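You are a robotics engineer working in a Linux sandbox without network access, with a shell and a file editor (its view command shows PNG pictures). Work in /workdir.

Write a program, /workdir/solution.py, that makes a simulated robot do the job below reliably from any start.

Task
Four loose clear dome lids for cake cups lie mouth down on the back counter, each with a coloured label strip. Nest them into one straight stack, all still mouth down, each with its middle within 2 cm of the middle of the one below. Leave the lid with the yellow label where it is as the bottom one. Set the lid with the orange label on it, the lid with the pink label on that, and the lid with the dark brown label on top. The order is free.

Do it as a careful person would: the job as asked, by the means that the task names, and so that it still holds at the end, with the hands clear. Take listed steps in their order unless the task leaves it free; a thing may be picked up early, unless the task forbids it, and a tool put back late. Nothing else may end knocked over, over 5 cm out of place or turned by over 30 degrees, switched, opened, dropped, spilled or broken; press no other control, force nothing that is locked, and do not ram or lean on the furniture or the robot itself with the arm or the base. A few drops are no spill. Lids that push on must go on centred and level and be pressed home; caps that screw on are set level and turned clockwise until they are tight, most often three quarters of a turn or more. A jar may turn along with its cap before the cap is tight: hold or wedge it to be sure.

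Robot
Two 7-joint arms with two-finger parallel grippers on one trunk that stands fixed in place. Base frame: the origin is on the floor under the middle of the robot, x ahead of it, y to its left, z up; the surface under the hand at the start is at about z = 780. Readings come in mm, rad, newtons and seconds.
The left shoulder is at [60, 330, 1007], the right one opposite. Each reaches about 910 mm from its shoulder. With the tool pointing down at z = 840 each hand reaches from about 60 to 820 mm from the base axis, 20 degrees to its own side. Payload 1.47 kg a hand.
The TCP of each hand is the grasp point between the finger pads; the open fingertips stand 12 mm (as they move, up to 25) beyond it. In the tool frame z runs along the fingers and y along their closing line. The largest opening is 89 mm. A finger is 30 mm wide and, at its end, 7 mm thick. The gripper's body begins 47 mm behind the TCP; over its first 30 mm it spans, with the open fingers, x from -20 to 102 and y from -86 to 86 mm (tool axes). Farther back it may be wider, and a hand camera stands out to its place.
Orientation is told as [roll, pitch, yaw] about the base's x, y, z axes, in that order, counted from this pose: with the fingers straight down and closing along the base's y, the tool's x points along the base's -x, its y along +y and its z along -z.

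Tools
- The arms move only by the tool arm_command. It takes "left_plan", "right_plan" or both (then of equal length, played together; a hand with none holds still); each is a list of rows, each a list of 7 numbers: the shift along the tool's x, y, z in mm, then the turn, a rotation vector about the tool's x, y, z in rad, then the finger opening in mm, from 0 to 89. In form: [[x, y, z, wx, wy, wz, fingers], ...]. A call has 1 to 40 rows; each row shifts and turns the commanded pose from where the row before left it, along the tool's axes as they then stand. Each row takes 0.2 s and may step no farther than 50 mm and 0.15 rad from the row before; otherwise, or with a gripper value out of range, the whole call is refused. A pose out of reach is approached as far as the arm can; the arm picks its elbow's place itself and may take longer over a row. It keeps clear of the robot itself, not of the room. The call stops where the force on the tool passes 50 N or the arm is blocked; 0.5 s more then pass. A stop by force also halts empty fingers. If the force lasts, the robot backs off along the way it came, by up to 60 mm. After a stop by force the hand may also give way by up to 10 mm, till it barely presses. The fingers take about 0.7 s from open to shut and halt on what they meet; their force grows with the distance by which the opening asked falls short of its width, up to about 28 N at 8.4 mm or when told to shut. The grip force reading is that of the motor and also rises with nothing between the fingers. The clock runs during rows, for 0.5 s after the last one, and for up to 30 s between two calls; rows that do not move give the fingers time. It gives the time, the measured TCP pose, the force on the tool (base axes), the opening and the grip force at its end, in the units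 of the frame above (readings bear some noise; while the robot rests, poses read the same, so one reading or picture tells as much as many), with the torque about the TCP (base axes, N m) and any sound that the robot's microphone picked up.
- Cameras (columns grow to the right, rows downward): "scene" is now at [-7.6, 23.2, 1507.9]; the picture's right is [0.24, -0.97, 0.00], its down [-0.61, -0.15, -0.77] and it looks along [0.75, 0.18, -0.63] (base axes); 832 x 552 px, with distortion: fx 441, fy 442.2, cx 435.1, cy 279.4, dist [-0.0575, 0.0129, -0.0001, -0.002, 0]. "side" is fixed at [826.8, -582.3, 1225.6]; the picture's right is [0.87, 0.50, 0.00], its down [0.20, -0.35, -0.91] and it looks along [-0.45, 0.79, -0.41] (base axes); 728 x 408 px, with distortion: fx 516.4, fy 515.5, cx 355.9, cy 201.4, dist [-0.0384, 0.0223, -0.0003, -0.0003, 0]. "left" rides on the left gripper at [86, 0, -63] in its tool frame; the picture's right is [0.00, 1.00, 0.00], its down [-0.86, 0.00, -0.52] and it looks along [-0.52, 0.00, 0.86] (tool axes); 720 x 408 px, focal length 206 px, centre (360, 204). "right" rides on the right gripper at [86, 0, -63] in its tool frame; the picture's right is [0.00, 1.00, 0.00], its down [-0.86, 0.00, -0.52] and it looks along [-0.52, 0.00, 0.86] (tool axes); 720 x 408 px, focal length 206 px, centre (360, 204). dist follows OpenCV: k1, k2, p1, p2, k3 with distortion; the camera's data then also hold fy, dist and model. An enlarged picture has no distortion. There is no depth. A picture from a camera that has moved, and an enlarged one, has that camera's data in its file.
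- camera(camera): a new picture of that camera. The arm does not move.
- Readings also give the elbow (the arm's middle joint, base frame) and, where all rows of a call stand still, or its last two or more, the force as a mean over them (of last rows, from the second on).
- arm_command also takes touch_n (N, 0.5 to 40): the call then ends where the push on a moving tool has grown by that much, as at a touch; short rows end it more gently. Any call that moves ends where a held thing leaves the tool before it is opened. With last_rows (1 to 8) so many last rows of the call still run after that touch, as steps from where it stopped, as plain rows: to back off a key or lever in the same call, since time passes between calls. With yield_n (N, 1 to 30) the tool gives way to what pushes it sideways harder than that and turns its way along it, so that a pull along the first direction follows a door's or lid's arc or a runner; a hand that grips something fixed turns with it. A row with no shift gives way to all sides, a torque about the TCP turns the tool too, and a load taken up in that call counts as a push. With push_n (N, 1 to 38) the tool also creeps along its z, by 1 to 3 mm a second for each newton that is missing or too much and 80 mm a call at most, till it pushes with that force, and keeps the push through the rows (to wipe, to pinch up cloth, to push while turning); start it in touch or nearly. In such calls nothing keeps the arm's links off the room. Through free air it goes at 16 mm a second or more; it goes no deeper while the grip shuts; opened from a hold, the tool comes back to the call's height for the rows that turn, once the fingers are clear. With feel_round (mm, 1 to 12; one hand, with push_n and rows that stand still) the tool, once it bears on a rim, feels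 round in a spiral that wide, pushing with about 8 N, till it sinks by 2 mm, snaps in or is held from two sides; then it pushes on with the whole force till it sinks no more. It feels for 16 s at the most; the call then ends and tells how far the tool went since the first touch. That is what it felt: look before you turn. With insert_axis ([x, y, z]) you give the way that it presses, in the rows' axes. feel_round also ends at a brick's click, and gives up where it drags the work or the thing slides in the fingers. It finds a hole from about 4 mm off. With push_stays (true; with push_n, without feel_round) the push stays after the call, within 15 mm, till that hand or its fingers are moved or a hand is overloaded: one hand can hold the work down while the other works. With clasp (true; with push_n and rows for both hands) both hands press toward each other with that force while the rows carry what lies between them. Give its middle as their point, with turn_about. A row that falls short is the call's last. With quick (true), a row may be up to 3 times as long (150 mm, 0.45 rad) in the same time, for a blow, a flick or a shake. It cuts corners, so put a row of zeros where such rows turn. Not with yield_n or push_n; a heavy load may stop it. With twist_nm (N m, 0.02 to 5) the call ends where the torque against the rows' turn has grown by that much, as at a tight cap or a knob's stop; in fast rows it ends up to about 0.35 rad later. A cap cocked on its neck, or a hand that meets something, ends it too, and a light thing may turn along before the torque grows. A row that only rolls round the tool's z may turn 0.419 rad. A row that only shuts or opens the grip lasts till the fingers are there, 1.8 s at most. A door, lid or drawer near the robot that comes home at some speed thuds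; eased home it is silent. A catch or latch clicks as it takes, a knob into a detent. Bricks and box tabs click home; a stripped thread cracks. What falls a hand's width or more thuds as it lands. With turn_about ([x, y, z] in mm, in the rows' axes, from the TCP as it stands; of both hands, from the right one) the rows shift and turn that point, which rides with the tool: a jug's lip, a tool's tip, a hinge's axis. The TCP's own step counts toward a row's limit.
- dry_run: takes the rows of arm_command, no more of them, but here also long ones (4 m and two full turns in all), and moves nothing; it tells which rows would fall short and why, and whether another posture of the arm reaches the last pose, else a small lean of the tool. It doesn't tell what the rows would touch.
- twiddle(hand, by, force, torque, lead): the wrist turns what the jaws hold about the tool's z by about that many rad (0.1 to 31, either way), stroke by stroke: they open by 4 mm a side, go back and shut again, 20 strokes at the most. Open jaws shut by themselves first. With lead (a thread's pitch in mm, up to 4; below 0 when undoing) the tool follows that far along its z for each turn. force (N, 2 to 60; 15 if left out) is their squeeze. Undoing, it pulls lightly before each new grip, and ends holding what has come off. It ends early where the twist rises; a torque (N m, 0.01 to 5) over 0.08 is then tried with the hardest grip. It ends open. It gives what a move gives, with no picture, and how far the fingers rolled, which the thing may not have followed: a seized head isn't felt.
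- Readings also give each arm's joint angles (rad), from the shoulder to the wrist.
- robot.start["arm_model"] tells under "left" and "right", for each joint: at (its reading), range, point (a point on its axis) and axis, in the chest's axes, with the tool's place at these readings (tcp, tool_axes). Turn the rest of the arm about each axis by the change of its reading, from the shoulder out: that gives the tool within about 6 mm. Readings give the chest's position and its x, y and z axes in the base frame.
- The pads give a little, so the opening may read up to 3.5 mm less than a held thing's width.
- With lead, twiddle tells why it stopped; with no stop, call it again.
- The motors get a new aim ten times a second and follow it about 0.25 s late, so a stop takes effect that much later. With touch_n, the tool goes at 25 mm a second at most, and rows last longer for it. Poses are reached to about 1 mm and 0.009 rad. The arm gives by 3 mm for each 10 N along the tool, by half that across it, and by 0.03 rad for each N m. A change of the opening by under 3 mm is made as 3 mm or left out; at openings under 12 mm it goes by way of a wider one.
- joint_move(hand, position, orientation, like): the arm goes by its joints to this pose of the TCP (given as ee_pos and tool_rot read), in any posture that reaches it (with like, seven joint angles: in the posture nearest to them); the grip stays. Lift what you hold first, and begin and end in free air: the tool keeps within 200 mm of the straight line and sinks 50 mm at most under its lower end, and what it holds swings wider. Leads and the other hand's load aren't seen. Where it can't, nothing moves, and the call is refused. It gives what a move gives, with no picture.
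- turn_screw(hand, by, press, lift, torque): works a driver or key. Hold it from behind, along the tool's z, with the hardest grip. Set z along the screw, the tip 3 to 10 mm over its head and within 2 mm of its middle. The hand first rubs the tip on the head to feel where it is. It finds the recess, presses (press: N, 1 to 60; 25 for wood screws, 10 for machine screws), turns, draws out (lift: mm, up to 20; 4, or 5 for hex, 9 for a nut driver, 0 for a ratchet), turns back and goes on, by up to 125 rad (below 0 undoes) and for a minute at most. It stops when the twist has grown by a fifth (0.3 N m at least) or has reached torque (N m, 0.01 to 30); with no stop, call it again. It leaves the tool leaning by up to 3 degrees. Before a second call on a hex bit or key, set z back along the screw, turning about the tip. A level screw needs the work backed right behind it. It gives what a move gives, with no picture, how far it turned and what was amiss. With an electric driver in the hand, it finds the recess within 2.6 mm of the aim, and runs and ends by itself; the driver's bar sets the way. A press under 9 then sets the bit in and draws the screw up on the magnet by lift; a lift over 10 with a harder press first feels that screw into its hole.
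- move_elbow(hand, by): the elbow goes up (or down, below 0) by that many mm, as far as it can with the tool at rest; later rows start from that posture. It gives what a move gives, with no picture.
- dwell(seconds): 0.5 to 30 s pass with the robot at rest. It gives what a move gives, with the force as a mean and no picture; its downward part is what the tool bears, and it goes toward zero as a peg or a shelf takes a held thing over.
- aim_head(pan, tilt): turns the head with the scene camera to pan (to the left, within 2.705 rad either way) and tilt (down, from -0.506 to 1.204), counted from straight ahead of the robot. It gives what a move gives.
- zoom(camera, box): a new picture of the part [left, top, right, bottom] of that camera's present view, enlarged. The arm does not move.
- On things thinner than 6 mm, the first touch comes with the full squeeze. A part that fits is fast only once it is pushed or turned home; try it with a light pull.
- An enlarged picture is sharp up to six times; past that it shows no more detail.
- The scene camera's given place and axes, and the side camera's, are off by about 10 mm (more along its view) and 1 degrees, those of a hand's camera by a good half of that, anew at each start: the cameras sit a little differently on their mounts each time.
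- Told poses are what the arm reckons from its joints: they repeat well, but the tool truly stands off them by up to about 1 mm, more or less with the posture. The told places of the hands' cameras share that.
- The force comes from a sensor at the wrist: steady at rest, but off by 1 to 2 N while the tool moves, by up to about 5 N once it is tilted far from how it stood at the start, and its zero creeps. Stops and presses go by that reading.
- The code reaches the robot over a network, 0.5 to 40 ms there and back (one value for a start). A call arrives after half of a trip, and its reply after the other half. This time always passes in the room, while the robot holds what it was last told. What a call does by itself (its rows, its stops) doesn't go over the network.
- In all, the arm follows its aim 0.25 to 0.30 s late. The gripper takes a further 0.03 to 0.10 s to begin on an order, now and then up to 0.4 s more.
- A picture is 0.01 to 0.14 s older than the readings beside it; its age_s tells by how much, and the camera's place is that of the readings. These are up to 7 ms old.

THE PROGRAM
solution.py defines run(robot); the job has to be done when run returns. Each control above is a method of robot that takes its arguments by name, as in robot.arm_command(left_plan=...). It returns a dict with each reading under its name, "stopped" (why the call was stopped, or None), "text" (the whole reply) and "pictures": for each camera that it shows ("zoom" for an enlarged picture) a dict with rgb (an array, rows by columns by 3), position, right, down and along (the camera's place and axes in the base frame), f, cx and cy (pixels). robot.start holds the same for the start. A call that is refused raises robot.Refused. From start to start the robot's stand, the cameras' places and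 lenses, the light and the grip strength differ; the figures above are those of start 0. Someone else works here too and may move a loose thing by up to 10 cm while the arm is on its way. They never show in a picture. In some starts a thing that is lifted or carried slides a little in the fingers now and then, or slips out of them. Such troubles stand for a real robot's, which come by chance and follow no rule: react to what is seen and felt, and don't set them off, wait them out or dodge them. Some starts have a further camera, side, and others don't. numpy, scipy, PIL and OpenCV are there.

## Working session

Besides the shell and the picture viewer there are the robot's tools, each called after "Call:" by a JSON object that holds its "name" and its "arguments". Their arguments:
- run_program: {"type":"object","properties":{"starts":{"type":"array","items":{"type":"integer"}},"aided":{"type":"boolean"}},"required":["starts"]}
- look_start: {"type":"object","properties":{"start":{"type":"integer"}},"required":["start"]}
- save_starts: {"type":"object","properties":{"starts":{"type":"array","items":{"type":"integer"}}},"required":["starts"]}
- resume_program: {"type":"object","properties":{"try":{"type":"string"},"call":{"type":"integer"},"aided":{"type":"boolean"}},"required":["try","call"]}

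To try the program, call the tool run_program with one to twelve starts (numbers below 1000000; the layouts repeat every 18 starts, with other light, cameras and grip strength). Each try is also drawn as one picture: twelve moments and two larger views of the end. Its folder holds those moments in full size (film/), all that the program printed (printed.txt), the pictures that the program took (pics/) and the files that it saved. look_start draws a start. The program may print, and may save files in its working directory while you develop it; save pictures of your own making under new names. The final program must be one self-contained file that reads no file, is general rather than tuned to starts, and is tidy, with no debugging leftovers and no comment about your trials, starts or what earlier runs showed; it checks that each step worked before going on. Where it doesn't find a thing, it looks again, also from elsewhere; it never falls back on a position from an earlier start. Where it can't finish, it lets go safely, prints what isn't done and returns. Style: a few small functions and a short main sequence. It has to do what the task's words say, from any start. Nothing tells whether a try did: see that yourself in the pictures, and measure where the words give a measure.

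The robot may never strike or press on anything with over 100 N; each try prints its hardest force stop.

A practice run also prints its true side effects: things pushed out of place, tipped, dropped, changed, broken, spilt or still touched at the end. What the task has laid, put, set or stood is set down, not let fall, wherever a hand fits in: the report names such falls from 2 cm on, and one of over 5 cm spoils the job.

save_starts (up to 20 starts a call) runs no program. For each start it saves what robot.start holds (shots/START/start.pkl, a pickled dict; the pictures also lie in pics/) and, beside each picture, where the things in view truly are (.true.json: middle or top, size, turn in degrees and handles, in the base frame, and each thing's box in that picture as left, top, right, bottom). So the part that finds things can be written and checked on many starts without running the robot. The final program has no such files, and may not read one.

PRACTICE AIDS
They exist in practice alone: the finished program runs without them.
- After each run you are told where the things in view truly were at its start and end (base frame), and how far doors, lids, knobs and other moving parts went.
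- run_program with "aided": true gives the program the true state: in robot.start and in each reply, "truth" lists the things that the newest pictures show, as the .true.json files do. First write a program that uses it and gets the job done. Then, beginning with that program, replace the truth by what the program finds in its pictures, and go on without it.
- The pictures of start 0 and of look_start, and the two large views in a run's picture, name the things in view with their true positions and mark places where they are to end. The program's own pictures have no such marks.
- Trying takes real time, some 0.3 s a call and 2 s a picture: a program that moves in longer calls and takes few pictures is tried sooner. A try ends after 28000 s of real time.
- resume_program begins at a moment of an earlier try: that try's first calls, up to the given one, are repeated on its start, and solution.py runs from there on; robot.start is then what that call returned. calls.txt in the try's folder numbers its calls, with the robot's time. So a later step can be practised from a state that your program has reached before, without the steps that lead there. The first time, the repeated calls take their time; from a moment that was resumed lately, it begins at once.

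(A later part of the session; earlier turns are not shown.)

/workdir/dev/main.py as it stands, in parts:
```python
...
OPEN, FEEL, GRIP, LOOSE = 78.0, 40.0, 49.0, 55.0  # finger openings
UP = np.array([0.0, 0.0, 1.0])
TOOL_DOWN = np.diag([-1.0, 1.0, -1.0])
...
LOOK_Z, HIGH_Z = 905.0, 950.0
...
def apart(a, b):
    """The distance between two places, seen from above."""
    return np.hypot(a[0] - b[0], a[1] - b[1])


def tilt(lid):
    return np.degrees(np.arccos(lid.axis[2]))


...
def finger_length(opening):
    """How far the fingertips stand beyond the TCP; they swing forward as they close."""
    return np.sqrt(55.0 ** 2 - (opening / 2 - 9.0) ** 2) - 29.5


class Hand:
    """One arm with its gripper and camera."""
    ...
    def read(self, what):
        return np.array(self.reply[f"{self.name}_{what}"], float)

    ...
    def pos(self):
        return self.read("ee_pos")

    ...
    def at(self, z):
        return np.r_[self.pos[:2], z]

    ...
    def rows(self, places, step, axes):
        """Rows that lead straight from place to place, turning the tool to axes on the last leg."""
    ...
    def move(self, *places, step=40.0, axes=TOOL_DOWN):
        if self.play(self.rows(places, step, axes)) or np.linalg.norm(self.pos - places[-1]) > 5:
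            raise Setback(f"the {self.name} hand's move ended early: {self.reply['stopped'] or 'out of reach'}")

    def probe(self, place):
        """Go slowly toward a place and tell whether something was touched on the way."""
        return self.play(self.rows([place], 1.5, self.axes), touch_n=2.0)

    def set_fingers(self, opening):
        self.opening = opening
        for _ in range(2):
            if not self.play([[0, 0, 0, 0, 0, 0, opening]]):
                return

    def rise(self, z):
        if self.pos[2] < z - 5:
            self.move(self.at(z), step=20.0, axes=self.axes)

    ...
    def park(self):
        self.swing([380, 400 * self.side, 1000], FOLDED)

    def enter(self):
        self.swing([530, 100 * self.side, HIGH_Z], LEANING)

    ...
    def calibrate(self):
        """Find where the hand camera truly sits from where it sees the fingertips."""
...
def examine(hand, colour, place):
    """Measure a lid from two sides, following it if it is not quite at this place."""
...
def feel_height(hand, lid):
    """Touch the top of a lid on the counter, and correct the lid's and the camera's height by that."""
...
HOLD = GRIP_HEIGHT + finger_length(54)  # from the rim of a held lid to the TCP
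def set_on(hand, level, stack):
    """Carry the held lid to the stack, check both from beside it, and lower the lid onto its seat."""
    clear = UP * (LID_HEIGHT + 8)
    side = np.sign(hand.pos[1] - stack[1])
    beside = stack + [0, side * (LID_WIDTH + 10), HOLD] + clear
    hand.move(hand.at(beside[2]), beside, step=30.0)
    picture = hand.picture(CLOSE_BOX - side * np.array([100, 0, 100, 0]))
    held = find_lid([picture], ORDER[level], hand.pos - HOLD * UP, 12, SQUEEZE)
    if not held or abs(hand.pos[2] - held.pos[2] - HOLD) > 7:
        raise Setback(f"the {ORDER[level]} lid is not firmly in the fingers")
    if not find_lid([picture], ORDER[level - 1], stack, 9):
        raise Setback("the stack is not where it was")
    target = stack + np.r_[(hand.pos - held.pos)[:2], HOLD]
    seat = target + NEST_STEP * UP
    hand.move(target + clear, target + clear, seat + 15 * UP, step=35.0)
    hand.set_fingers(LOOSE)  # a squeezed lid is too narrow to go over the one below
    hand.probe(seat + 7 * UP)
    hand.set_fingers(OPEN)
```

```bash
cd /workdir && cat > dev/t11.py <<'E'


K = {}
def upd(r):
    for o in r.get('truth', []):
        if 'carrot' in o['name']: K['c'] = o
def run(robot):
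    hand = Hand(robot, 'left'); upd(robot.start)
    hand.enter(); hand.calibrate()
    def P(): upd(hand.reply); return np.array(K['c']['centre'], float) - [0, 0, 18]
    lid = examine(hand, 'orange', P())
    print('seen', lid.pos.round(1), round(tilt(lid), 1), P())
    lid = feel_height(hand, lid); print('felt', lid.pos.round(1))
    hand.rise(LOOK_Z); hand.set_fingers(0); print('op', hand.read('opening'))
    L = finger_length(0)
    for u, half in (([0, 1], 7), ([0, -1], 7), ([-1, 0], 15), ([1, 0], 15)):
        u = np.array(u, float); out = []
        for r in (58, 56, 54.5, 53, 51.5, 50, 48.5, 47):
            p = P(); q = np.r_[p[:2] + u * (r + half), 780 + L]
            if r == 58: hand.move(hand.at(870), np.r_[q[:2], 870])
            hand.move(q + 22 * UP, step=20); hand.move(q + 15 * UP, step=4)
            t = hand.probe(q - 4 * UP)
            out.append(f"r{((hand.pos - p)[:2] @ u - half):.1f}:z{hand.pos[2] - q[2]:.1f}{'' if t else '!'}" + (f" mv{(P() - p)[:2] @ u:.0f}" if apart(P(), p) > 0 else ''))
            hand.move(hand.at(q[2] + 22), step=10)
        print(u, ' | '.join(out))
    hand.rise(LOOK_Z)
E
cat dev/main.py dev/t11.py > solution.py
```

```text
(no output)
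```

Call:
{"name": "run_program", "arguments": {"starts": [0], "aided": true}}

```text
start 0: the program ran to its end; ended at 200 s after 147 calls; force stops 0; side effects: none; picture: runs/018_start0/film.png
truly, at the start (base frame, mm): carrot dome lid middle [538.0, 284.0, 798.0], turned -88.0 degrees; confetti dome lid middle [546.0, 84.0, 798.0], turned -88.0 degrees; strawberries and cream dome lid middle [553.0, -116.0, 798.0], turned -88.0 degrees; smores dome lid middle [692.0, 190.0, 798.0], turned -88.0 degrees; top back counter drawer middle [624.0, 418.0, 674.0], slid to 0.0 (shut 0.0, open 475.0)
truly, at the end (base frame, mm): carrot dome lid middle [543.0, 283.0, 798.0], turned -76.0 degrees; confetti dome lid middle [546.0, 84.0, 798.0], turned -88.0 degrees; strawberries and cream dome lid middle [553.0, -116.0, 798.0], turned -88.0 degrees; smores dome lid middle [692.0, 190.0, 798.0], turned -88.0 degrees; top back counter drawer middle [624.0, 418.0, 674.0], slid to 0.0 (shut 0.0, open 475.0); dotted jumbo gift mug middle [888.0, 286.0, 948.0], turned -123.0 degrees; dotted jumbo gift mug middle [898.0, 452.0, 948.0], turned -73.0 degrees; dotted jumbo gift mug middle [904.0, 46.0, 948.0], turned -98.0 degrees; upper middle back counter drawer middle [624.0, 418.0, 555.0], slid to 0.0 (shut 0.0, open 475.0); dotted jumbo gift mug middle [880.0, 620.0, 948.0], turned -108.0 degrees
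truly, parts that move: top back counter drawer slides from 0 (shut) to 475 (open) mm: 0 at the start, 0 to 0 on the way, 0 at the end; upper middle back counter drawer slides from 0 (shut) to 475 (open) mm: 0 at the start, 0 to 0 on the way, 0 at the end; lower middle back counter drawer slides from 0 (shut) to 475 (open) mm: 0 at the start, 0 to 0 on the way, 0 at the end
seen [539.4 285.2 778.7] 0.7 [538. 284. 780.]
felt [539.4 285.2 780. ]
op 0.0
[0. 1.] r57.6:z0.2 | r56.9:z0.0 mv-1 | r54.7:z0.0 mv-3 | r52.6:z0.0 mv-6 | r50.8:z-0.1 mv-6 | r49.7:z-0.2 mv-7 | r48.3:z13.0 mv-1 | r46.6:z15.2 mv0
[ 0. -1.] r57.9:z0.1 | r55.7:z0.0 mv-1 | r54.3:z0.0 mv-3 | r52.8:z0.0 mv-4 | r51.8:z0.0 mv-5 | r49.7:z-0.1 mv-6 | r48.7:z12.5 mv-5 | r47.1:z14.4
[-1.  0.] r58.7:z0.0 | r55.2:z0.0 | r54.3:z0.0 | r53.0:z0.0 mv-2 | r51.9:z-0.1 mv-3 | r49.5:z0.0 mv-5 | r48.1:z0.0 mv-5 | r47.7:z-0.1 mv-6
[1. 0.] r58.2:z0.2 | r55.6:z-0.1 | r54.4:z0.0 | r52.9:z0.0 mv-1 | r51.4:z0.4 mv-2 | r50.2:z0.1 mv-3 | r48.6:z0.0 mv-5 | r47.4:z0.1 mv-5
```

```bash
cd /workdir && sed -i 's/ORDER\[level - 1\], stack, 9)/ORDER[level - 1], stack, 18)/' dev/main.py && cat > dev/t12.py <<'E'


import pickle
NAMES = dict(yellow='confetti', orange='carrot', pink='straw', brown='smores')
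K = {}
def upd(r):
    for o in r.get('truth', []):
        for c, n in NAMES.items():
            if n in o['name']: K[c] = o
def state(hand, c):
    upd(hand.reply); return np.array(K[c]['centre'], float) - [0, 0, 18], K[c]['tilt']
def brief(hand, c):
    p, t = state(hand, c); y, _ = state(hand, 'yellow')
    return f"rel{(p - y).astype(int)} t{t} Y{(y - Y0[0])[:2].astype(int)}"
Y0 = []
STOPS = []
_play = Hand.play
def play(self, rows, **o):
    s = _play(self, rows, **o)
    if s and 'as much as was asked' not in self.reply['stopped']: STOPS.append(self.reply['stopped'][28:75])
    return s
Hand.play = play
def facing(lid, perp):
    lean = np.cross(UP, lid.axis); lean *= np.arccos(lid.axis[2]) / np.linalg.norm(lean)
    yaw = (np.arctan2(lid.axis[1], lid.axis[0]) + 0.8) % np.pi - 0.8 if perp else 0
    return (Rotation.from_rotvec(lean) * Rotation.from_rotvec(yaw * UP)).as_matrix() @ TOOL_DOWN
def flat_pick(hand, c):
    p, t = state(hand, c); p[2] = 780
    hand.opening = OPEN; hand.rise(LOOK_Z); hand.move([*p[:2], LOOK_Z])
    hand.move(p + HOLD * UP + 12 * UP); hand.move(p + HOLD * UP, step=5); hand.set_fingers(GRIP)
def run(robot):
    hand, other = Hand(robot, 'left'), Hand(robot, 'right'); upd(robot.start)
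    other.park(); hand.enter(); hand.calibrate()
    rng = np.random.default_rng(int(abs(robot.start['left_ee_pos'][0]) * 10))
    Y0.append(state(hand, 'yellow')[0]); c = 'orange'; home = state(hand, c)[0]
    feel_height(hand, examine(hand, c, home))
    views = []
    for trial in range(10):
      try:
        p, t = state(hand, c); y, _ = state(hand, 'yellow')
        if t <= 2 and p[2] < 783:
            flat_pick(hand, c)
            a = rng.uniform(0, 6.28); off = rng.choice([7, 9, 12, 16, 22, 35, 60, 85])
            z = 780 + 45 + HOLD
            hand.move(hand.at(z), [y[0] + off * np.cos(a), y[1] + off * np.sin(a), z])
            hand.set_fingers(OPEN)
        hand.rise(LOOK_Z); p, t = state(hand, c)
        s = f"{trial} {brief(hand, c)}"
        lid = examine(hand, c, p)
        s += f" seen e{(lid.pos + 18.5 * lid.axis - p - [0, 0, 18]).round()} t{tilt(lid):.0f} m{lid.match:.2f}"
        perp = bool(rng.integers(2)); order = rng.choice([54, 55.5]); STOPS.clear()
        axes = facing(lid, perp); grip = lid.pos + (HOLD + 0.5) * lid.axis
        s += f" | {'perp' if perp else 'zero'} {order}"
        hand.move(np.r_[(grip + 25 * lid.axis)[:2], LOOK_Z], axes=axes)
        hand.move(grip + 15 * lid.axis, axes=axes, step=20); hand.set_fingers(66); hand.move(grip, step=4, axes=axes)
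        hand.set_fingers(order)
        s += f" op{hand.read('opening')} gf{hand.read('grip_force')} F{hand.read('ft_force')[2]} {brief(hand, c)}"
        try:
            hand.move(grip + 15 * lid.axis, axes=axes, step=6); hand.set_fingers(GRIP)
            hand.move(hand.at(780 + 50 + HOLD + 10), axes=axes, step=20)
            s += f" | up {brief(hand, c)}"
            hand.move([*home[:2], hand.pos[2]]); hand.move(home + (HOLD + 8) * UP, step=15)
        except Setback as e: s += ' X'
        hand.set_fingers(OPEN)
        print(s, '| end', brief(hand, c), STOPS)
      except Setback as e: print(trial, 'SETBACK', str(e)[:100], brief(hand, c)); hand.set_fingers(OPEN)
    hand.rise(LOOK_Z)
E
cat dev/main.py dev/t12.py > solution.py
```

```text
(no output)
```

Call:
{"name": "run_program", "arguments": {"starts": [0,6,7], "aided": true}}

```text
start 0: the program ran to its end; ended at 219 s after 198 calls; force stops 2, the hardest at 50 N; side effects: none; picture: runs/019_start0/film.png
truly, at the start (base frame, mm): carrot dome lid middle [538.0, 284.0, 798.0], turned -88.0 degrees; confetti dome lid middle [546.0, 84.0, 798.0], turned -88.0 degrees; strawberries and cream dome lid middle [553.0, -116.0, 798.0], turned -88.0 degrees; smores dome lid middle [692.0, 190.0, 798.0], turned -88.0 degrees; top back counter drawer middle [624.0, 418.0, 674.0], slid to 0.0 (shut 0.0, open 475.0)
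truly, at the end (base frame, mm): carrot dome lid middle [536.0, 282.0, 798.0], turned 156.0 degrees; confetti dome lid middle [561.0, 87.0, 798.0], turned -79.0 degrees; strawberries and cream dome lid middle [553.0, -116.0, 798.0], turned -88.0 degrees; smores dome lid middle [692.0, 190.0, 798.0], turned -88.0 degrees; top back counter drawer middle [624.0, 418.0, 674.0], slid to 0.0 (shut 0.0, open 475.0); dotted jumbo gift mug middle [888.0, 286.0, 948.0], turned -123.0 degrees; upper middle back counter drawer middle [624.0, 418.0, 555.0], slid to 0.0 (shut 0.0, open 475.0); dotted jumbo gift mug middle [898.0, 452.0, 948.0], turned -73.0 degrees; teacher gift box middle [766.0, -489.0, 842.0], turned -88.0 degrees; dotted jumbo gift mug middle [904.0, 46.0, 948.0], turned -98.0 degrees
truly, parts that move: top back counter drawer slides from 0 (shut) to 475 (open) mm: 0 at the start, 0 to 0 on the way, 0 at the end; upper middle back counter drawer slides from 0 (shut) to 475 (open) mm: 0 at the start, 0 to 0 on the way, 0 at the end; lower middle back counter drawer slides from 0 (shut) to 475 (open) mm: 0 at the start, 0 to 0 on the way, 0 at the end; left gift cupboard door turns from 0 (shut) to 94 (open) degrees: 0 at the start, 0 to 0 on the way, 0 at the end
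0 rel[ 0  0 14] t0 Y[0 1] seen e[ 2.  0. -3.] t3 m0.96 | perp 55.5 op56.8 gf4.8 F4.3 rel[-1 -1 15] t0 Y[0 2] X | end rel[ 0  0 14] t0 Y[ 0 -5] [': the force on the tool passed its limit at 50 ', ': the held thing left the tool; the commanded p']
1 rel[ 0  0 14] t0 Y[ 0 -5] seen e[ 1.  1. -1.] t2 m0.97 | zero 54.0 op56.4 gf6.8 F2.3 rel[ 1  0 17] t1 Y[ 1 -4] | up rel[-1  0 59] t1 Y[ 1 -3] | end rel[-13 202   0] t0 Y[ 1 -3] [': the force on the tool passed its limit at 50 ']
2 rel[-19  -8  19] t23 Y[ 1 -2] seen e[ 2.  1. -1.] t23 m0.89 | perp 55.5 op55.9 gf0.6 F0.2 rel[-22  -8  19] t23 Y[6 0] | up rel[-28 -10  62] t23 Y[6 0] | end rel[-15 201   0] t0 Y[6 0] [': the held thing left the tool; the commanded p']
3 rel[-14  -5  17] t17 Y[6 1] seen e[0. 0. 0.] t17 m0.96 | perp 55.5 op55.3 gf0.2 F1.3 rel[-14  -5  17] t17 Y[6 1] | up rel[-13  -5  16] t16 Y[6 1] | end rel[-13  -5  16] t16 Y[6 1] []
4 rel[-13  -5  16] t16 Y[6 1] seen e[ 1. -0.  1.] t16 m0.97 | perp 54.0 op55.9 gf3.7 F0.6 rel[-13  -5  17] t16 Y[6 1] | up rel[-15  -8  17] t20 Y[5 2] | end rel[-15  -8  17] t20 Y[5 2] [': the held thing left the tool; the commanded p']
5 rel[-15  -8  17] t20 Y[5 2] seen e[ 0. -0.  1.] t19 m0.95 | zero 54.0 op56.8 gf5.7 F0.8 rel[-15  -8  18] t20 Y[5 2] | up rel[-19 -11  60] t19 Y[5 2] | end rel[-14 199   0] t0 Y[5 2] []
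6 rel[-11  -7  17] t15 Y[5 2] seen e[ 1. -1.  1.] t15 m0.97 | zero 55.5 op55.9 gf0.0 F0.1 rel[-10  -4  17] t12 Y[7 0] | up rel[-10  -4  17] t12 Y[7 0] | end rel[-10  -4  17] t12 Y[7 0] []
7 rel[-10  -4  17] t12 Y[7 0] seen e[ 1.  0. -0.] t12 m0.96 | perp 55.5 op53.6 gf0.6 F3.2 rel[-14  -4  17] t18 Y[14  1] | up rel[-12  -6  16] t16 Y[14  1] | end rel[-12  -6  16] t16 Y[14  1] []
8 rel[-12  -6  16] t16 Y[14  1] seen e[ 1.  0. -0.] t16 m0.97 | zero 55.5 op56.8 gf2.5 F0.8 rel[-13  -6  17] t16 Y[15  2] X | end rel[ -3 -12  16] t15 Y[15  3] [': the held thing left the tool; the commanded p']
9 rel[ -3 -12  16] t15 Y[15  3] seen e[ 0.  1. -0.] t16 m0.97 | perp 54.0 op56.8 gf6.8 F0.9 rel[ -3 -13  17] t15 Y[16  3] | up rel[ -3 -16  61] t15 Y[15  3] | end rel[-25 195   0] t0 Y[15  3] []

start 6: the program ran to its end; ended at 172 s after 157 calls; force stops 6, the hardest at 74 N; side effects: cup carrot/cap is still touched; picture: runs/019_start6/film.png
truly, at the start (base frame, mm): carrot dome lid middle [553.0, 274.0, 798.0], turned -88.0 degrees; confetti dome lid middle [559.0, 74.0, 798.0], turned -88.0 degrees; strawberries and cream dome lid middle [565.0, -126.0, 798.0], turned -88.0 degrees; smores dome lid middle [706.0, 178.0, 798.0], turned -88.0 degrees; top back counter drawer middle [639.0, 407.0, 674.0], slid to 0.0 (shut 0.0, open 475.0); dotted jumbo gift mug middle [902.0, 274.0, 948.0], turned -123.0 degrees
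truly, at the end (base frame, mm): carrot dome lid middle [550.0, 352.0, 888.0], turned -69.0 degrees; confetti dome lid middle [546.0, 66.0, 798.0], turned -67.0 degrees; strawberries and cream dome lid middle [565.0, -126.0, 798.0], turned -88.0 degrees; smores dome lid middle [706.0, 178.0, 798.0], turned -88.0 degrees; top back counter drawer middle [639.0, 407.0, 674.0], slid to 0.0 (shut 0.0, open 475.0); dotted jumbo gift mug middle [902.0, 274.0, 948.0], turned -123.0 degrees; upper middle back counter drawer middle [639.0, 407.0, 555.0], slid to 0.0 (shut 0.0, open 475.0); dotted jumbo gift mug middle [913.0, 440.0, 948.0], turned -73.0 degrees; teacher gift box middle [776.0, -501.0, 842.0], turned -88.0 degrees; dotted jumbo gift mug middle [896.0, 608.0, 948.0], turned -108.0 degrees
truly, parts that move: top back counter drawer slides from 0 (shut) to 475 (open) mm: 0 at the start, 0 to 0 on the way, 0 at the end; upper middle back counter drawer slides from 0 (shut) to 475 (open) mm: 0 at the start, 0 to 0 on the way, 0 at the end; lower middle back counter drawer slides from 0 (shut) to 475 (open) mm: 0 at the start, 0 to 0 on the way, 0 at the end; left gift cupboard door turns from 0 (shut) to 94 (open) degrees: 0 at the start, 0 to 0 on the way, 0 at the end
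0 rel[-1  6 16] t8 Y[-1 -2] seen e[ 2.  2. -4.] t7 m0.97 | zero 54.0 op54.4 gf1.3 F1.7 rel[ 0 -1 14] t1 Y[-1  1] | up rel[ 0  0 14] t0 Y[-2  1] | end rel[ 0  0 14] t0 Y[-2  1] []
1 rel[ 0  0 14] t0 Y[-2  1] seen e[ 2.  1. -3.] t2 m0.97 | zero 54.0 op55.6 gf1.9 F5.5 rel[-2 -6 16] t8 Y[15 -1] X | end rel[-1  1 14] t1 Y[ 12 -12] [': the force on the tool passed its limit at 56 ']
2 rel[ 0  0 14] t0 Y[ 12 -12] seen e[ 2.  0. -3.] t2 m0.97 | zero 55.5 op55.6 gf0.8 F2.8 rel[ 1 -2 15] t3 Y[  6 -14] X | end rel[ 2 -6 16] t9 Y[11 -9] [': the force on the tool passed its limit at 72 ', ': the force on the tool passed its limit at 74 ']
3 rel[ 2 -6 16] t9 Y[11 -9] seen e[ 2. -0. -2.] t7 m0.88 | zero 55.5 op55.3 gf0.5 F1.1 rel[ 0  0 14] t0 Y[ 15 -12] | up rel[ 0  0 14] t0 Y[ 15 -13] | end rel[ 0  0 14] t0 Y[ 15 -13] [': the held thing left the tool; the commanded p', ': the held thing left the tool; the commanded p']
4 rel[ 0  0 14] t0 Y[ 15 -13] seen e[ 2.  0. -2.] t1 m0.96 | zero 54.0 op54.1 gf1.0 F2.7 rel[10  3 16] t13 Y[-11 -17] | up rel[ 0  0 14] t0 Y[-11 -17] | end rel[ 0  0 14] t0 Y[-11 -17] [': the held thing left the tool; the commanded p']
5 rel[ 0  0 14] t0 Y[-11 -17] seen e[ 2.  0. -1.] t1 m0.95 | zero 54.0 op54.7 gf5.4 F8.8 rel[ 1 -1 15] t2 Y[-18 -15] X | end rel[-3  5 16] t8 Y[-14  -6] [': the force on the tool passed its limit at 50 ', ': the force on the tool passed its limit at 69 ', ': the force on the tool passed its limit at 67 ']
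6 rel[-3  5 16] t8 Y[-14  -6] seen e[ 2.  1. -2.] t7 m0.96 | zero 54.0 op55.9 gf5.6 F7.2 rel[-2  5 15] t6 Y[-14  -5] X | end rel[ 0  0 14] t0 Y[-16  -4] [': the held thing left the tool; the commanded p']
7 rel[ 0  0 14] t0 Y[-16  -4] seen e[ 3. -0. -4.] t2 m0.97 | zero 55.5 op79.2 gf26.4 F0.0 rel[-1  7 26] t7 Y[-13  -8] | up rel[-1  7 77] t7 Y[-13  -8] | end rel[  6 211  25] t7 Y[-13  -8] []
8 SETBACK the orange lid is not where it was rel[  5 247  89] t6 Y[-13  -8]
9 SETBACK the orange lid is not where it was rel[  4 286  89] t6 Y[-13  -8]

start 7: the program ran to its end; ended at 273 s after 240 calls; force stops 2, the hardest at 138 N; side effects: cup confetti/cap was pushed out of place; picture: runs/019_start7/film.png
truly, at the start (base frame, mm): carrot dome lid middle [472.0, 223.0, 798.0], turned -85.0 degrees; confetti dome lid middle [491.0, 23.0, 798.0], turned -85.0 degrees; strawberries and cream dome lid middle [510.0, -176.0, 798.0], turned -85.0 degrees; smores dome lid middle [631.0, 137.0, 798.0], turned -85.0 degrees; top back counter drawer middle [550.0, 361.0, 674.0], slid to 0.0 (shut 0.0, open 475.0); dotted jumbo gift mug middle [821.0, 245.0, 948.0], turned -120.0 degrees
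truly, at the end (base frame, mm): carrot dome lid middle [563.0, -1.0, 812.0], turned 138.0 degrees; confetti dome lid middle [563.0, -1.0, 798.0], turned -177.0 degrees; strawberries and cream dome lid middle [510.0, -176.0, 798.0], turned -85.0 degrees; smores dome lid middle [638.0, 142.0, 798.0], turned -82.0 degrees; top back counter drawer middle [550.0, 361.0, 674.0], slid to 0.0 (shut 0.0, open 475.0); dotted jumbo gift mug middle [821.0, 245.0, 948.0], turned -120.0 degrees; upper middle back counter drawer middle [550.0, 361.0, 555.0], slid to 0.0 (shut 0.0, open 475.0); dotted jumbo gift mug middle [821.0, 411.0, 948.0], turned -70.0 degrees; teacher gift box middle [744.0, -536.0, 842.0], turned -85.0 degrees; dotted jumbo gift mug middle [851.0, 6.0, 948.0], turned -95.0 degrees
truly, parts that move: top back counter drawer slides from 0 (shut) to 475 (open) mm: 0 at the start, 0 to 0 on the way, 0 at the end; upper middle back counter drawer slides from 0 (shut) to 475 (open) mm: 0 at the start, 0 to 0 on the way, 0 at the end; lower middle back counter drawer slides from 0 (shut) to 475 (open) mm: 0 at the start, 0 to 0 on the way, 0 at the end; left gift cupboard door turns from 0 (shut) to 94 (open) degrees: 0 at the start, 0 to 0 on the way, 0 at the end
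0 rel[66 70 12] t13 Y[-3 -3] seen e[ 0. -2. -3.] t18 m0.95 | zero 54.0 op54.7 gf2.6 F1.3 rel[70 72 10] t10 Y[-7 -7] | up rel[74 75 61] t10 Y[-7 -7] | end rel[-11 207   0] t0 Y[-7 -7] []
1 rel[-20   2  19] t23 Y[-7 -7] seen e[ 1. -1. -0.] t23 m0.86 | perp 55.5 op55.9 gf1.8 F0.5 rel[-20   2  19] t23 Y[-7 -7] | up rel[-26   2  62] t23 Y[-7 -7] | end rel[-14 204   0] t0 Y[-7 -7] []
2 rel[-43 -43  20] t23 Y[-7 -6] seen e[ 2. -1.  0.] t22 m0.88 | perp 55.5 op56.2 gf2.3 F0.2 rel[-42 -44  20] t23 Y[-6 -6] | up rel[-45 -47  62] t24 Y[-6 -6] | end rel[-12 206   0] t0 Y[-6 -6] []
3 rel[101 -51   0] t0 Y[-8 -6] seen e[ 2. -1. -1.] t1 m0.89 | perp 54.0 op55.9 gf5.5 F2.4 rel[101 -53   1] t0 Y[-8 -6] | up rel[101 -52  59] t0 Y[-8 -6] | end rel[-14 206   0] t0 Y[-8 -6] []
4 rel[  9 -18  19] t23 Y[-8 -6] seen e[ 2.  1. -4.] t26 m0.94 | zero 55.5 op57.8 gf4.8 F6.4 rel[  8 -17  20] t23 Y[-8 -7] | up rel[ 10 -21  63] t24 Y[-8 -7] | end rel[-15 207   0] t0 Y[-8 -7] []
5 rel[14 -1 17] t16 Y[-8 -7] seen e[ 1. -0. -1.] t17 m0.92 | zero 54.0 op55.9 gf4.9 F3.0 rel[14  0 17] t16 Y[-9 -9] | up rel[18  1 62] t16 Y[-9 -9] | end rel[-13 211   0] t0 Y[-9 -9] []
6 rel[-13  -5  18] t15 Y[-8 -9] seen e[ 2. -1. -2.] t15 m0.90 | zero 55.5 op56.2 gf3.0 F0.7 rel[-13  -6  18] t15 Y[ -7 -10] | up rel[-15  -8  61] t15 Y[-8 -9] | end rel[-13 209   0] t0 Y[-8 -9] [': the force on the tool passed its limit at 50 ']
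7 rel[ 2 -6 16] t8 Y[-9 -9] seen e[ 2.  0. -2.] t9 m0.95 | zero 55.5 op58.1 gf6.8 F4.2 rel[ 3 -7 16] t9 Y[-10  -9] | up rel[ 4 -8 61] t9 Y[-10  -9] | end rel[-10 210   0] t0 Y[-10  -9] []
8 rel[ 0  0 14] t0 Y[-10  -9] seen e[ 1. -1. -0.] t1 m0.91 | zero 55.5 op55.9 gf0.0 F1.9 rel[ 5 -6 16] t10 Y[-12  -5] | up rel[ 0  0 14] t0 Y[-12  -5] | end rel[ 0  0 14] t0 Y[-12  -5] [': the held thing left the tool; the commanded p']
9 rel[ 0  0 14] t0 Y[-12  -5] seen e[ 2. -1. -1.] t1 m0.90 | perp 54.0 op54.0 gf0.1 F0.4 rel[ 0  0 14] t0 Y[ 72 -24] | up rel[ 0  0 14] t0 Y[ 72 -24] | end rel[ 0  0 14] t0 Y[ 72 -24] [': the force on the tool passed its limit at 138']
```

```bash
cd /workdir && python3 - <<'E'
s=open('dev/t12.py').read()
head=s[:s.index('def run(robot):')]
open('dev/tlib.py','w').write(head)
open('dev/t13.py','w').write('''
def drag(hand, contact, way, push, step):
    """One fingertip comes down on contact and is drawn along way."""
    hand.opening = OPEN
    tip = np.array([0, np.copysign(OPEN / 2 + 3.5, way[1]), finger_length(OPEN)])
    hand.move(np.r_[(contact + tip)[:2], hand.pos[2]])
    hand.move(contact + tip + 12 * UP, step=20)
    t = hand.probe(contact + tip - 6 * UP); z0 = hand.pos[2]
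    hand.play(hand.rows([hand.pos + way], step, hand.axes), push_n=push)
    s = f"touch{t} dz0 {z0 - (contact + tip)[2]:.1f} dz {hand.pos[2] - z0:.1f} F{hand.read('ft_force')}"
    hand.move(hand.pos + 10 * UP, step=5)
    return s
def run(robot):
    hand, other = Hand(robot, 'left'), Hand(robot, 'right'); upd(robot.start)
    other.park(); hand.enter(); hand.calibrate()
    rng = np.random.default_rng(int(abs(robot.start['left_ee_pos'][0]) * 10) + 1)
    Y0.append(state(hand, 'yellow')[0]); c = 'orange'; home = state(hand, c)[0]
    feel_height(hand, examine(hand, c, home))
    y = Y0[0]; flat_pick(hand, c); a = rng.uniform(0, 6.28); off = 10; z = 780 + 45 + HOLD
    hand.move(hand.at(z), [y[0] + off * np.cos(a), y[1] + off * np.sin(a), z]); hand.set_fingers(OPEN)
    for trial in range(9):
      try:
        p, t = state(hand, c); STOPS.clear()
        if t <= 2:
            a = rng.uniform(0, 6.28); u = np.array([np.cos(a), np.sin(a), 0]); hand.rise(LOOK_Z)
            s = drag(hand, p + 37 * UP + 22 * u, 13 * u, 3, 1.0); print('   untilt', u.round(1), s, brief(hand, c), STOPS)
        hand.rise(LOOK_Z); p, t = state(hand, c); STOPS.clear()
        if t <= 2: continue
        s = f"{trial} {brief(hand, c)}"
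        lid = examine(hand, c, p)
        down = np.r_[lid.axis[:2], 0]; sin = np.linalg.norm(down); u = down / sin
        push = rng.choice([2.0, 4.0]); r = rng.choice([22, 27])
        contact = lid.pos + 37 * lid.axis - r * u + r * sin * UP
        s += f" seen t{tilt(lid):.0f} push{push} r{r} " + drag(hand, contact, -62 * down, push, 1.0)
        print(s, '| end', brief(hand, c), STOPS)
      except Setback as e: print(trial, 'SETBACK', str(e)[:100], brief(hand, c)); hand.set_fingers(OPEN)
    hand.rise(LOOK_Z)
''')
E
cat dev/main.py dev/tlib.py dev/t13.py > solution.py
```

```text
(no output)
```

Call:
{"name": "run_program", "arguments": {"starts": [0,6,7], "aided": true}}

```text
start 0: the program ran to its end; ended at 153 s after 106 calls; force stops 3, the hardest at 50 N; side effects: cup carrot/cap is still touched; picture: runs/020_start0/film.png
truly, at the start (base frame, mm): carrot dome lid middle [538.0, 284.0, 798.0], turned -88.0 degrees; confetti dome lid middle [546.0, 84.0, 798.0], turned -88.0 degrees; strawberries and cream dome lid middle [553.0, -116.0, 798.0], turned -88.0 degrees; smores dome lid middle [692.0, 190.0, 798.0], turned -88.0 degrees; top back counter drawer middle [624.0, 418.0, 674.0], slid to 0.0 (shut 0.0, open 475.0)
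truly, at the end (base frame, mm): carrot dome lid middle [562.0, 66.0, 877.0], turned -112.0 degrees; confetti dome lid middle [562.0, 95.0, 798.0], turned -111.0 degrees; strawberries and cream dome lid middle [553.0, -116.0, 798.0], turned -88.0 degrees; smores dome lid middle [692.0, 190.0, 798.0], turned -88.0 degrees; dotted jumbo gift mug middle [904.0, 46.0, 948.0], turned -98.0 degrees; top back counter drawer middle [624.0, 418.0, 674.0], slid to 0.0 (shut 0.0, open 475.0); dotted jumbo gift mug middle [888.0, 286.0, 948.0], turned -123.0 degrees; teacher gift box middle [766.0, -489.0, 842.0], turned -88.0 degrees
truly, parts that move: top back counter drawer slides from 0 (shut) to 475 (open) mm: 0 at the start, 0 to 0 on the way, 0 at the end; upper middle back counter drawer slides from 0 (shut) to 475 (open) mm: 0 at the start, 0 to 0 on the way, 0 at the end; lower middle back counter drawer slides from 0 (shut) to 475 (open) mm: 0 at the start, 0 to 0 on the way, 0 at the end; left gift cupboard door turns from 0 (shut) to 94 (open) degrees: 0 at the start, 0 to 0 on the way, 0 at the end
0 rel[ 3  9 17] t13 Y[-1 -1] seen t13 push2.0 r22 touchTrue dz0 0.3 dz -6.6 F[-0.6  0.6  2.5] | end rel[ 0  0 14] t0 Y[ 0 -2] []
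   untilt [0.6 0.8 0. ] touchTrue dz0 0.5 dz 0.7 F[-0.3 -0.5  2.9] rel[ 0  0 14] t0 Y[0 5] []
   untilt [ 0.7 -0.7  0. ] touchTrue dz0 0.0 dz -4.3 F[0.3 0.3 0.2] rel[ 0  0 14] t0 Y[-3 21] []
   untilt [-0.9  0.3  0. ] touchTrue dz0 0.1 dz -1.0 F[ 0.   0.2 -0.1] rel[ 0  0 14] t0 Y[ 3 -1] [': the force on the tool passed its limit at 50 ']
   untilt [-0.9 -0.3  0. ] touchTrue dz0 -0.1 dz 0.0 F[0.3 0.5 0.4] rel[ 0  0 14] t0 Y[ 2 -3] ['): the force on the tool passed its limit at 50', ': the force on the tool passed its limit at 50 ']
   untilt [0.9 0.5 0. ] touchTrue dz0 -0.3 dz -3.2 F[-0.1  0.4  2.7] rel[ 8 10 17] t16 Y[  9 -18] []
5 rel[ 8  8 16] t15 Y[  9 -18] seen t15 push2.0 r27 touchTrue dz0 -0.3 dz -9.9 F[-0.7  0.7  0. ] | end rel[ -8 -13  17] t17 Y[ 22 -14] []
6 rel[ -8 -13  17] t17 Y[ 22 -14] seen t17 push4.0 r22 touchTrue dz0 0.0 dz -7.1 F[0.2 0.3 0.6] | end rel[ 0  0 14] t0 Y[ 22 -14] []
   untilt [-0.8 -0.6  0. ] touchTrue dz0 -0.6 dz -5.5 F[0.4 0.  0.1] rel[  1 -14  16] t16 Y[18 16] []
7 rel[  1 -14  16] t16 Y[18 16] seen t18 push2.0 r22 touchTrue dz0 0.6 dz -9.7 F[0.7 0.  0.4] | end rel[-1  3 30] t4 Y[16 11] []
8 SETBACK the orange lid is not where it was rel[  0 -29  79] t5 Y[16 11]

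start 6: the program ran to its end; ended at 143 s after 97 calls; force stops 4, the hardest at 69 N; side effects: cup confetti/cap was pushed out of place; picture: runs/020_start6/film.png
truly, at the start (base frame, mm): carrot dome lid middle [553.0, 274.0, 798.0], turned -88.0 degrees; confetti dome lid middle [559.0, 74.0, 798.0], turned -88.0 degrees; strawberries and cream dome lid middle [565.0, -126.0, 798.0], turned -88.0 degrees; smores dome lid middle [706.0, 178.0, 798.0], turned -88.0 degrees; top back counter drawer middle [639.0, 407.0, 674.0], slid to 0.0 (shut 0.0, open 475.0); dotted jumbo gift mug middle [902.0, 274.0, 948.0], turned -123.0 degrees
truly, at the end (base frame, mm): carrot dome lid middle [635.0, 30.0, 815.0], turned -106.0 degrees; confetti dome lid middle [636.0, 16.0, 798.0], turned -109.0 degrees; strawberries and cream dome lid middle [565.0, -126.0, 798.0], turned -88.0 degrees; smores dome lid middle [706.0, 178.0, 798.0], turned -88.0 degrees; dotted jumbo gift mug middle [917.0, 34.0, 948.0], turned -98.0 degrees; dotted jumbo gift mug middle [934.0, -220.0, 948.0], turned -68.0 degrees; dotted jumbo gift mug middle [902.0, 274.0, 948.0], turned -123.0 degrees; teacher gift box middle [776.0, -501.0, 842.0], turned -88.0 degrees
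truly, parts that move: top back counter drawer slides from 0 (shut) to 475 (open) mm: 0 at the start, 0 to 0 on the way, 0 at the end; upper middle back counter drawer slides from 0 (shut) to 475 (open) mm: 0 at the start, 0 to 0 on the way, 0 at the end; lower middle back counter drawer slides from 0 (shut) to 475 (open) mm: 0 at the start, 0 to 0 on the way, 0 at the end; left gift cupboard door turns from 0 (shut) to 94 (open) degrees: 0 at the start, 0 to 0 on the way, 0 at the end
0 rel[ -8 -13  17] t17 Y[0 0] seen t18 push2.0 r27 touchTrue dz0 0.2 dz -9.4 F[-0.2  0.3 -0.3] | end rel[ 0  0 14] t0 Y[-1 -1] []
   untilt [-1.   0.1  0. ] touchTrue dz0 -0.9 dz -0.3 F[-0.4  0.2  0. ] rel[ 0  0 14] t0 Y[ 5 -2] [': the force on the tool passed its limit at 50 ']
   untilt [0.6 0.8 0. ] touchTrue dz0 -0.9 dz -18.1 F[ 0.2 -0.6 -0.5] rel[ 0  0 14] t0 Y[ 12 -21] []
   untilt [-1.   0.3  0. ] touchTrue dz0 -0.9 dz -0.9 F[0.5 0.  4.5] rel[-2  0 15] t2 Y[ 12 -23] []
   untilt [1.  0.1 0. ] touchTrue dz0 -2.1 dz -0.3 F[ 0.3 -0.1 -0.2] rel[ 0  0 14] t0 Y[ 13 -22] [': the force on the tool passed its limit at 50 ']
   untilt [0.8 0.6 0. ] touchTrue dz0 -1.7 dz 2.8 F[0.4 0.2 1.3] rel[ 0  0 14] t0 Y[ 13 -32] [': the force on the tool passed its limit at 50 ']
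   untilt [ 0.5 -0.9  0. ] touchTrue dz0 3.4 dz -5.6 F[-0.7 -0.1  2. ] rel[ 0 -2 15] t3 Y[ 51 -29] ['): the force on the tool passed its limit at 69']
6 rel[ 0 -2 15] t3 Y[ 51 -29] seen t4 push4.0 r22 touchTrue dz0 -0.5 dz -2.1 F[ 0.3 -0.2  0.9] | end rel[-2 21 19] t23 Y[ 70 -56] []
7 rel[-2 21 19] t23 Y[ 70 -56] seen t23 push4.0 r27 touchTrue dz0 0.6 dz -11.2 F[-0.5 -0.1  2.2] | end rel[-2 20 19] t23 Y[ 73 -58] []
8 rel[-2 20 19] t23 Y[ 73 -58] seen t23 push4.0 r27 touchTrue dz0 -0.5 dz -11.7 F[-0.5 -0.2  2.2] | end rel[-1 14 17] t18 Y[ 77 -58] []

start 7: the program ran to its end; ended at 180 s after 127 calls; force stops 5, the hardest at 50 N; side effects: cup confetti/cap was pushed out of place; picture: runs/020_start7/film.png
truly, at the start (base frame, mm): carrot dome lid middle [472.0, 223.0, 798.0], turned -85.0 degrees; confetti dome lid middle [491.0, 23.0, 798.0], turned -85.0 degrees; strawberries and cream dome lid middle [510.0, -176.0, 798.0], turned -85.0 degrees; smores dome lid middle [631.0, 137.0, 798.0], turned -85.0 degrees; top back counter drawer middle [550.0, 361.0, 674.0], slid to 0.0 (shut 0.0, open 475.0); dotted jumbo gift mug middle [821.0, 245.0, 948.0], turned -120.0 degrees
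truly, at the end (base frame, mm): carrot dome lid middle [556.0, -39.0, 812.0], turned -118.0 degrees; confetti dome lid middle [556.0, -39.0, 798.0], turned -118.0 degrees; strawberries and cream dome lid middle [510.0, -176.0, 798.0], turned -85.0 degrees; smores dome lid middle [631.0, 137.0, 798.0], turned -85.0 degrees; dotted jumbo gift mug middle [851.0, 6.0, 948.0], turned -95.0 degrees; dotted jumbo gift mug middle [821.0, 245.0, 948.0], turned -120.0 degrees; dotted jumbo gift mug middle [884.0, -246.0, 948.0], turned -65.0 degrees; teacher gift box middle [744.0, -536.0, 842.0], turned -85.0 degrees; top back counter drawer middle [550.0, 361.0, 674.0], slid to 0.0 (shut 0.0, open 475.0)
truly, parts that move: top back counter drawer slides from 0 (shut) to 475 (open) mm: 0 at the start, 0 to 0 on the way, 0 at the end; upper middle back counter drawer slides from 0 (shut) to 475 (open) mm: 0 at the start, 0 to 0 on the way, 0 at the end; lower middle back counter drawer slides from 0 (shut) to 475 (open) mm: 0 at the start, 0 to 0 on the way, 0 at the end; left gift cupboard door turns from 0 (shut) to 94 (open) degrees: 0 at the start, 0 to 0 on the way, 0 at the end
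0 rel[-12   5  16] t16 Y[ 1 -1] seen t16 push4.0 r27 touchTrue dz0 1.1 dz -9.1 F[-0.5 -0.1  2.8] | end rel[ 0  0 14] t0 Y[11  3] ['): the force on the tool passed its limit at 50']
   untilt [0.4 0.9 0. ] touchTrue dz0 -1.0 dz -13.0 F[0.1 0.1 0.3] rel[-1  6 16] t8 Y[  6 -20] []
1 rel[-1  6 16] t8 Y[  6 -20] seen t8 push4.0 r22 touchTrue dz0 2.0 dz -5.5 F[-0.1  0.5  4.8] | end rel[-11   0  18] t13 Y[ 46 -38] []
2 rel[-11   0  18] t13 Y[ 46 -38] seen t13 push2.0 r27 touchTrue dz0 -0.4 dz -4.7 F[-0.1  0.   0.1] | end rel[ 0  0 14] t0 Y[ 43 -37] []
   untilt [-0.2 -1.   0. ] touchTrue dz0 -1.9 dz -10.8 F[0.  0.1 0.3] rel[ 1 -7 16] t9 Y[ 41 -22] []
3 rel[ 1 -7 16] t9 Y[ 41 -22] seen t8 push4.0 r27 touchTrue dz0 -1.3 dz 0.4 F[ 0.6 -0.1  1.3] | end rel[ 0  0 14] t0 Y[ 39 -30] ['): the force on the tool passed its limit at 50', ': the force on the tool passed its limit at 50 ']
   untilt [0. 1. 0.] touchTrue dz0 -1.5 dz -15.6 F[0.1 0.  0.4] rel[ 0  0 14] t0 Y[ 38 -42] []
   untilt [-0.6  0.8  0. ] touchTrue dz0 -0.8 dz -1.6 F[-0.1 -0.2  0.1] rel[ 0  0 14] t0 Y[ 55 -60] [': the force on the tool passed its limit at 50 ']
   untilt [-0.7  0.7  0. ] touchTrue dz0 -0.7 dz -8.1 F[ 0.  -0.2  0.3] rel[-4  5 16] t8 Y[ 69 -72] []
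6 rel[-4  5 16] t8 Y[ 69 -72] seen t8 push2.0 r27 touchTrue dz0 -4.0 dz -3.3 F[-0.2  0.2  0.3] | end rel[ 0  0 14] t0 Y[ 67 -55] []
   untilt [ 0.5 -0.8  0. ] touchTrue dz0 -1.2 dz 2.4 F[-0.5  1.1  0.8] rel[11 -6 17] t15 Y[ 52 -44] [': the force on the tool passed its limit at 50 ']
7 rel[11 -6 17] t15 Y[ 52 -44] seen t18 push2.0 r22 touchTrue dz0 4.1 dz -9.9 F[-0.1  0.1  0.4] | end rel[-6 -2 16] t8 Y[ 71 -57] []
8 rel[-6 -2 16] t8 Y[ 71 -57] seen t8 push2.0 r27 touchTrue dz0 1.9 dz -5.1 F[-0.3  0.   1.1] | end rel[ 0  0 14] t0 Y[ 65 -62] []
```

```bash
cd /workdir && cat > dev/t14.py <<'E'

def iron(hand, lid, seat_z, slope, r):
    sin = np.hypot(*lid.axis[:2]); u = np.r_[lid.axis[:2], 0] / sin
    drop = 61.5 * (lid.axis[2] - 1) + 29 * sin
    boss = lid.pos + 37 * lid.axis
    at = np.r_[(boss - r * u)[:2], seat_z + 37 + finger_length(0) + drop]
    way = -u - slope * UP
    start, end = at - way * (2.0 / slope), at + way * ((drop - 0.5) / slope)
    hand.set_fingers(0)
    hand.move(np.r_[start[:2], hand.pos[2]], start + 8 * UP, step=20); hand.move(start, step=3)
    t = hand.probe(end)
    s = f"touch{t} left{np.linalg.norm(hand.pos - end):.0f} dz{hand.pos[2] - end[2]:.1f} F{hand.read('ft_force')[2]}"
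    hand.move(hand.pos + 10 * UP, step=5); hand.rise(LOOK_Z); hand.set_fingers(OPEN)
    return s
def run(robot):
    hand, other = Hand(robot, 'left'), Hand(robot, 'right'); upd(robot.start)
    other.park(); hand.enter(); hand.calibrate()
    rng = np.random.default_rng(int(abs(robot.start['left_ee_pos'][0]) * 10) + 2)
    Y0.append(state(hand, 'yellow')[0])
    z0 = feel_height(hand, examine(hand, 'orange', state(hand, 'orange')[0])).pos[2]
    for level, c in enumerate(('orange', 'brown', 'pink'), 1):
      try:
        if apart(state(hand, c)[0], hand.shoulder) > 700: break
        y = state(hand, 'yellow')[0]; flat_pick(hand, c); a = rng.uniform(0, 6.28); off = rng.choice([7, 8.5, 10]); z = 780 + 31.5 + 13.5 * level + HOLD
        hand.move(hand.at(z), [y[0] + off * np.cos(a), y[1] + off * np.sin(a), z]); hand.set_fingers(OPEN)
        for trial in range(3):
            hand.rise(LOOK_Z); p, t = state(hand, c); STOPS.clear()
            s = f"L{level} {brief(hand, c)}"
            lid = examine(hand, c, p); s += f" seen t{tilt(lid):.0f}"
            if t <= 3 or t > 24: print(s); break
            slope, r = [(0.21, 20), (0.3, 22)][rng.integers(2)]
            print(s, slope, iron(hand, lid, z0 + 13.5 * level, slope, r), '| end', brief(hand, c), STOPS)
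        if state(hand, c)[1] > 3: break
      except Setback as e: print('SETBACK', str(e)[:100], brief(hand, c)); hand.set_fingers(OPEN); break
    hand.rise(LOOK_Z)
E
cat dev/main.py dev/tlib.py dev/t14.py > solution.py
```

```text
(no output)
```

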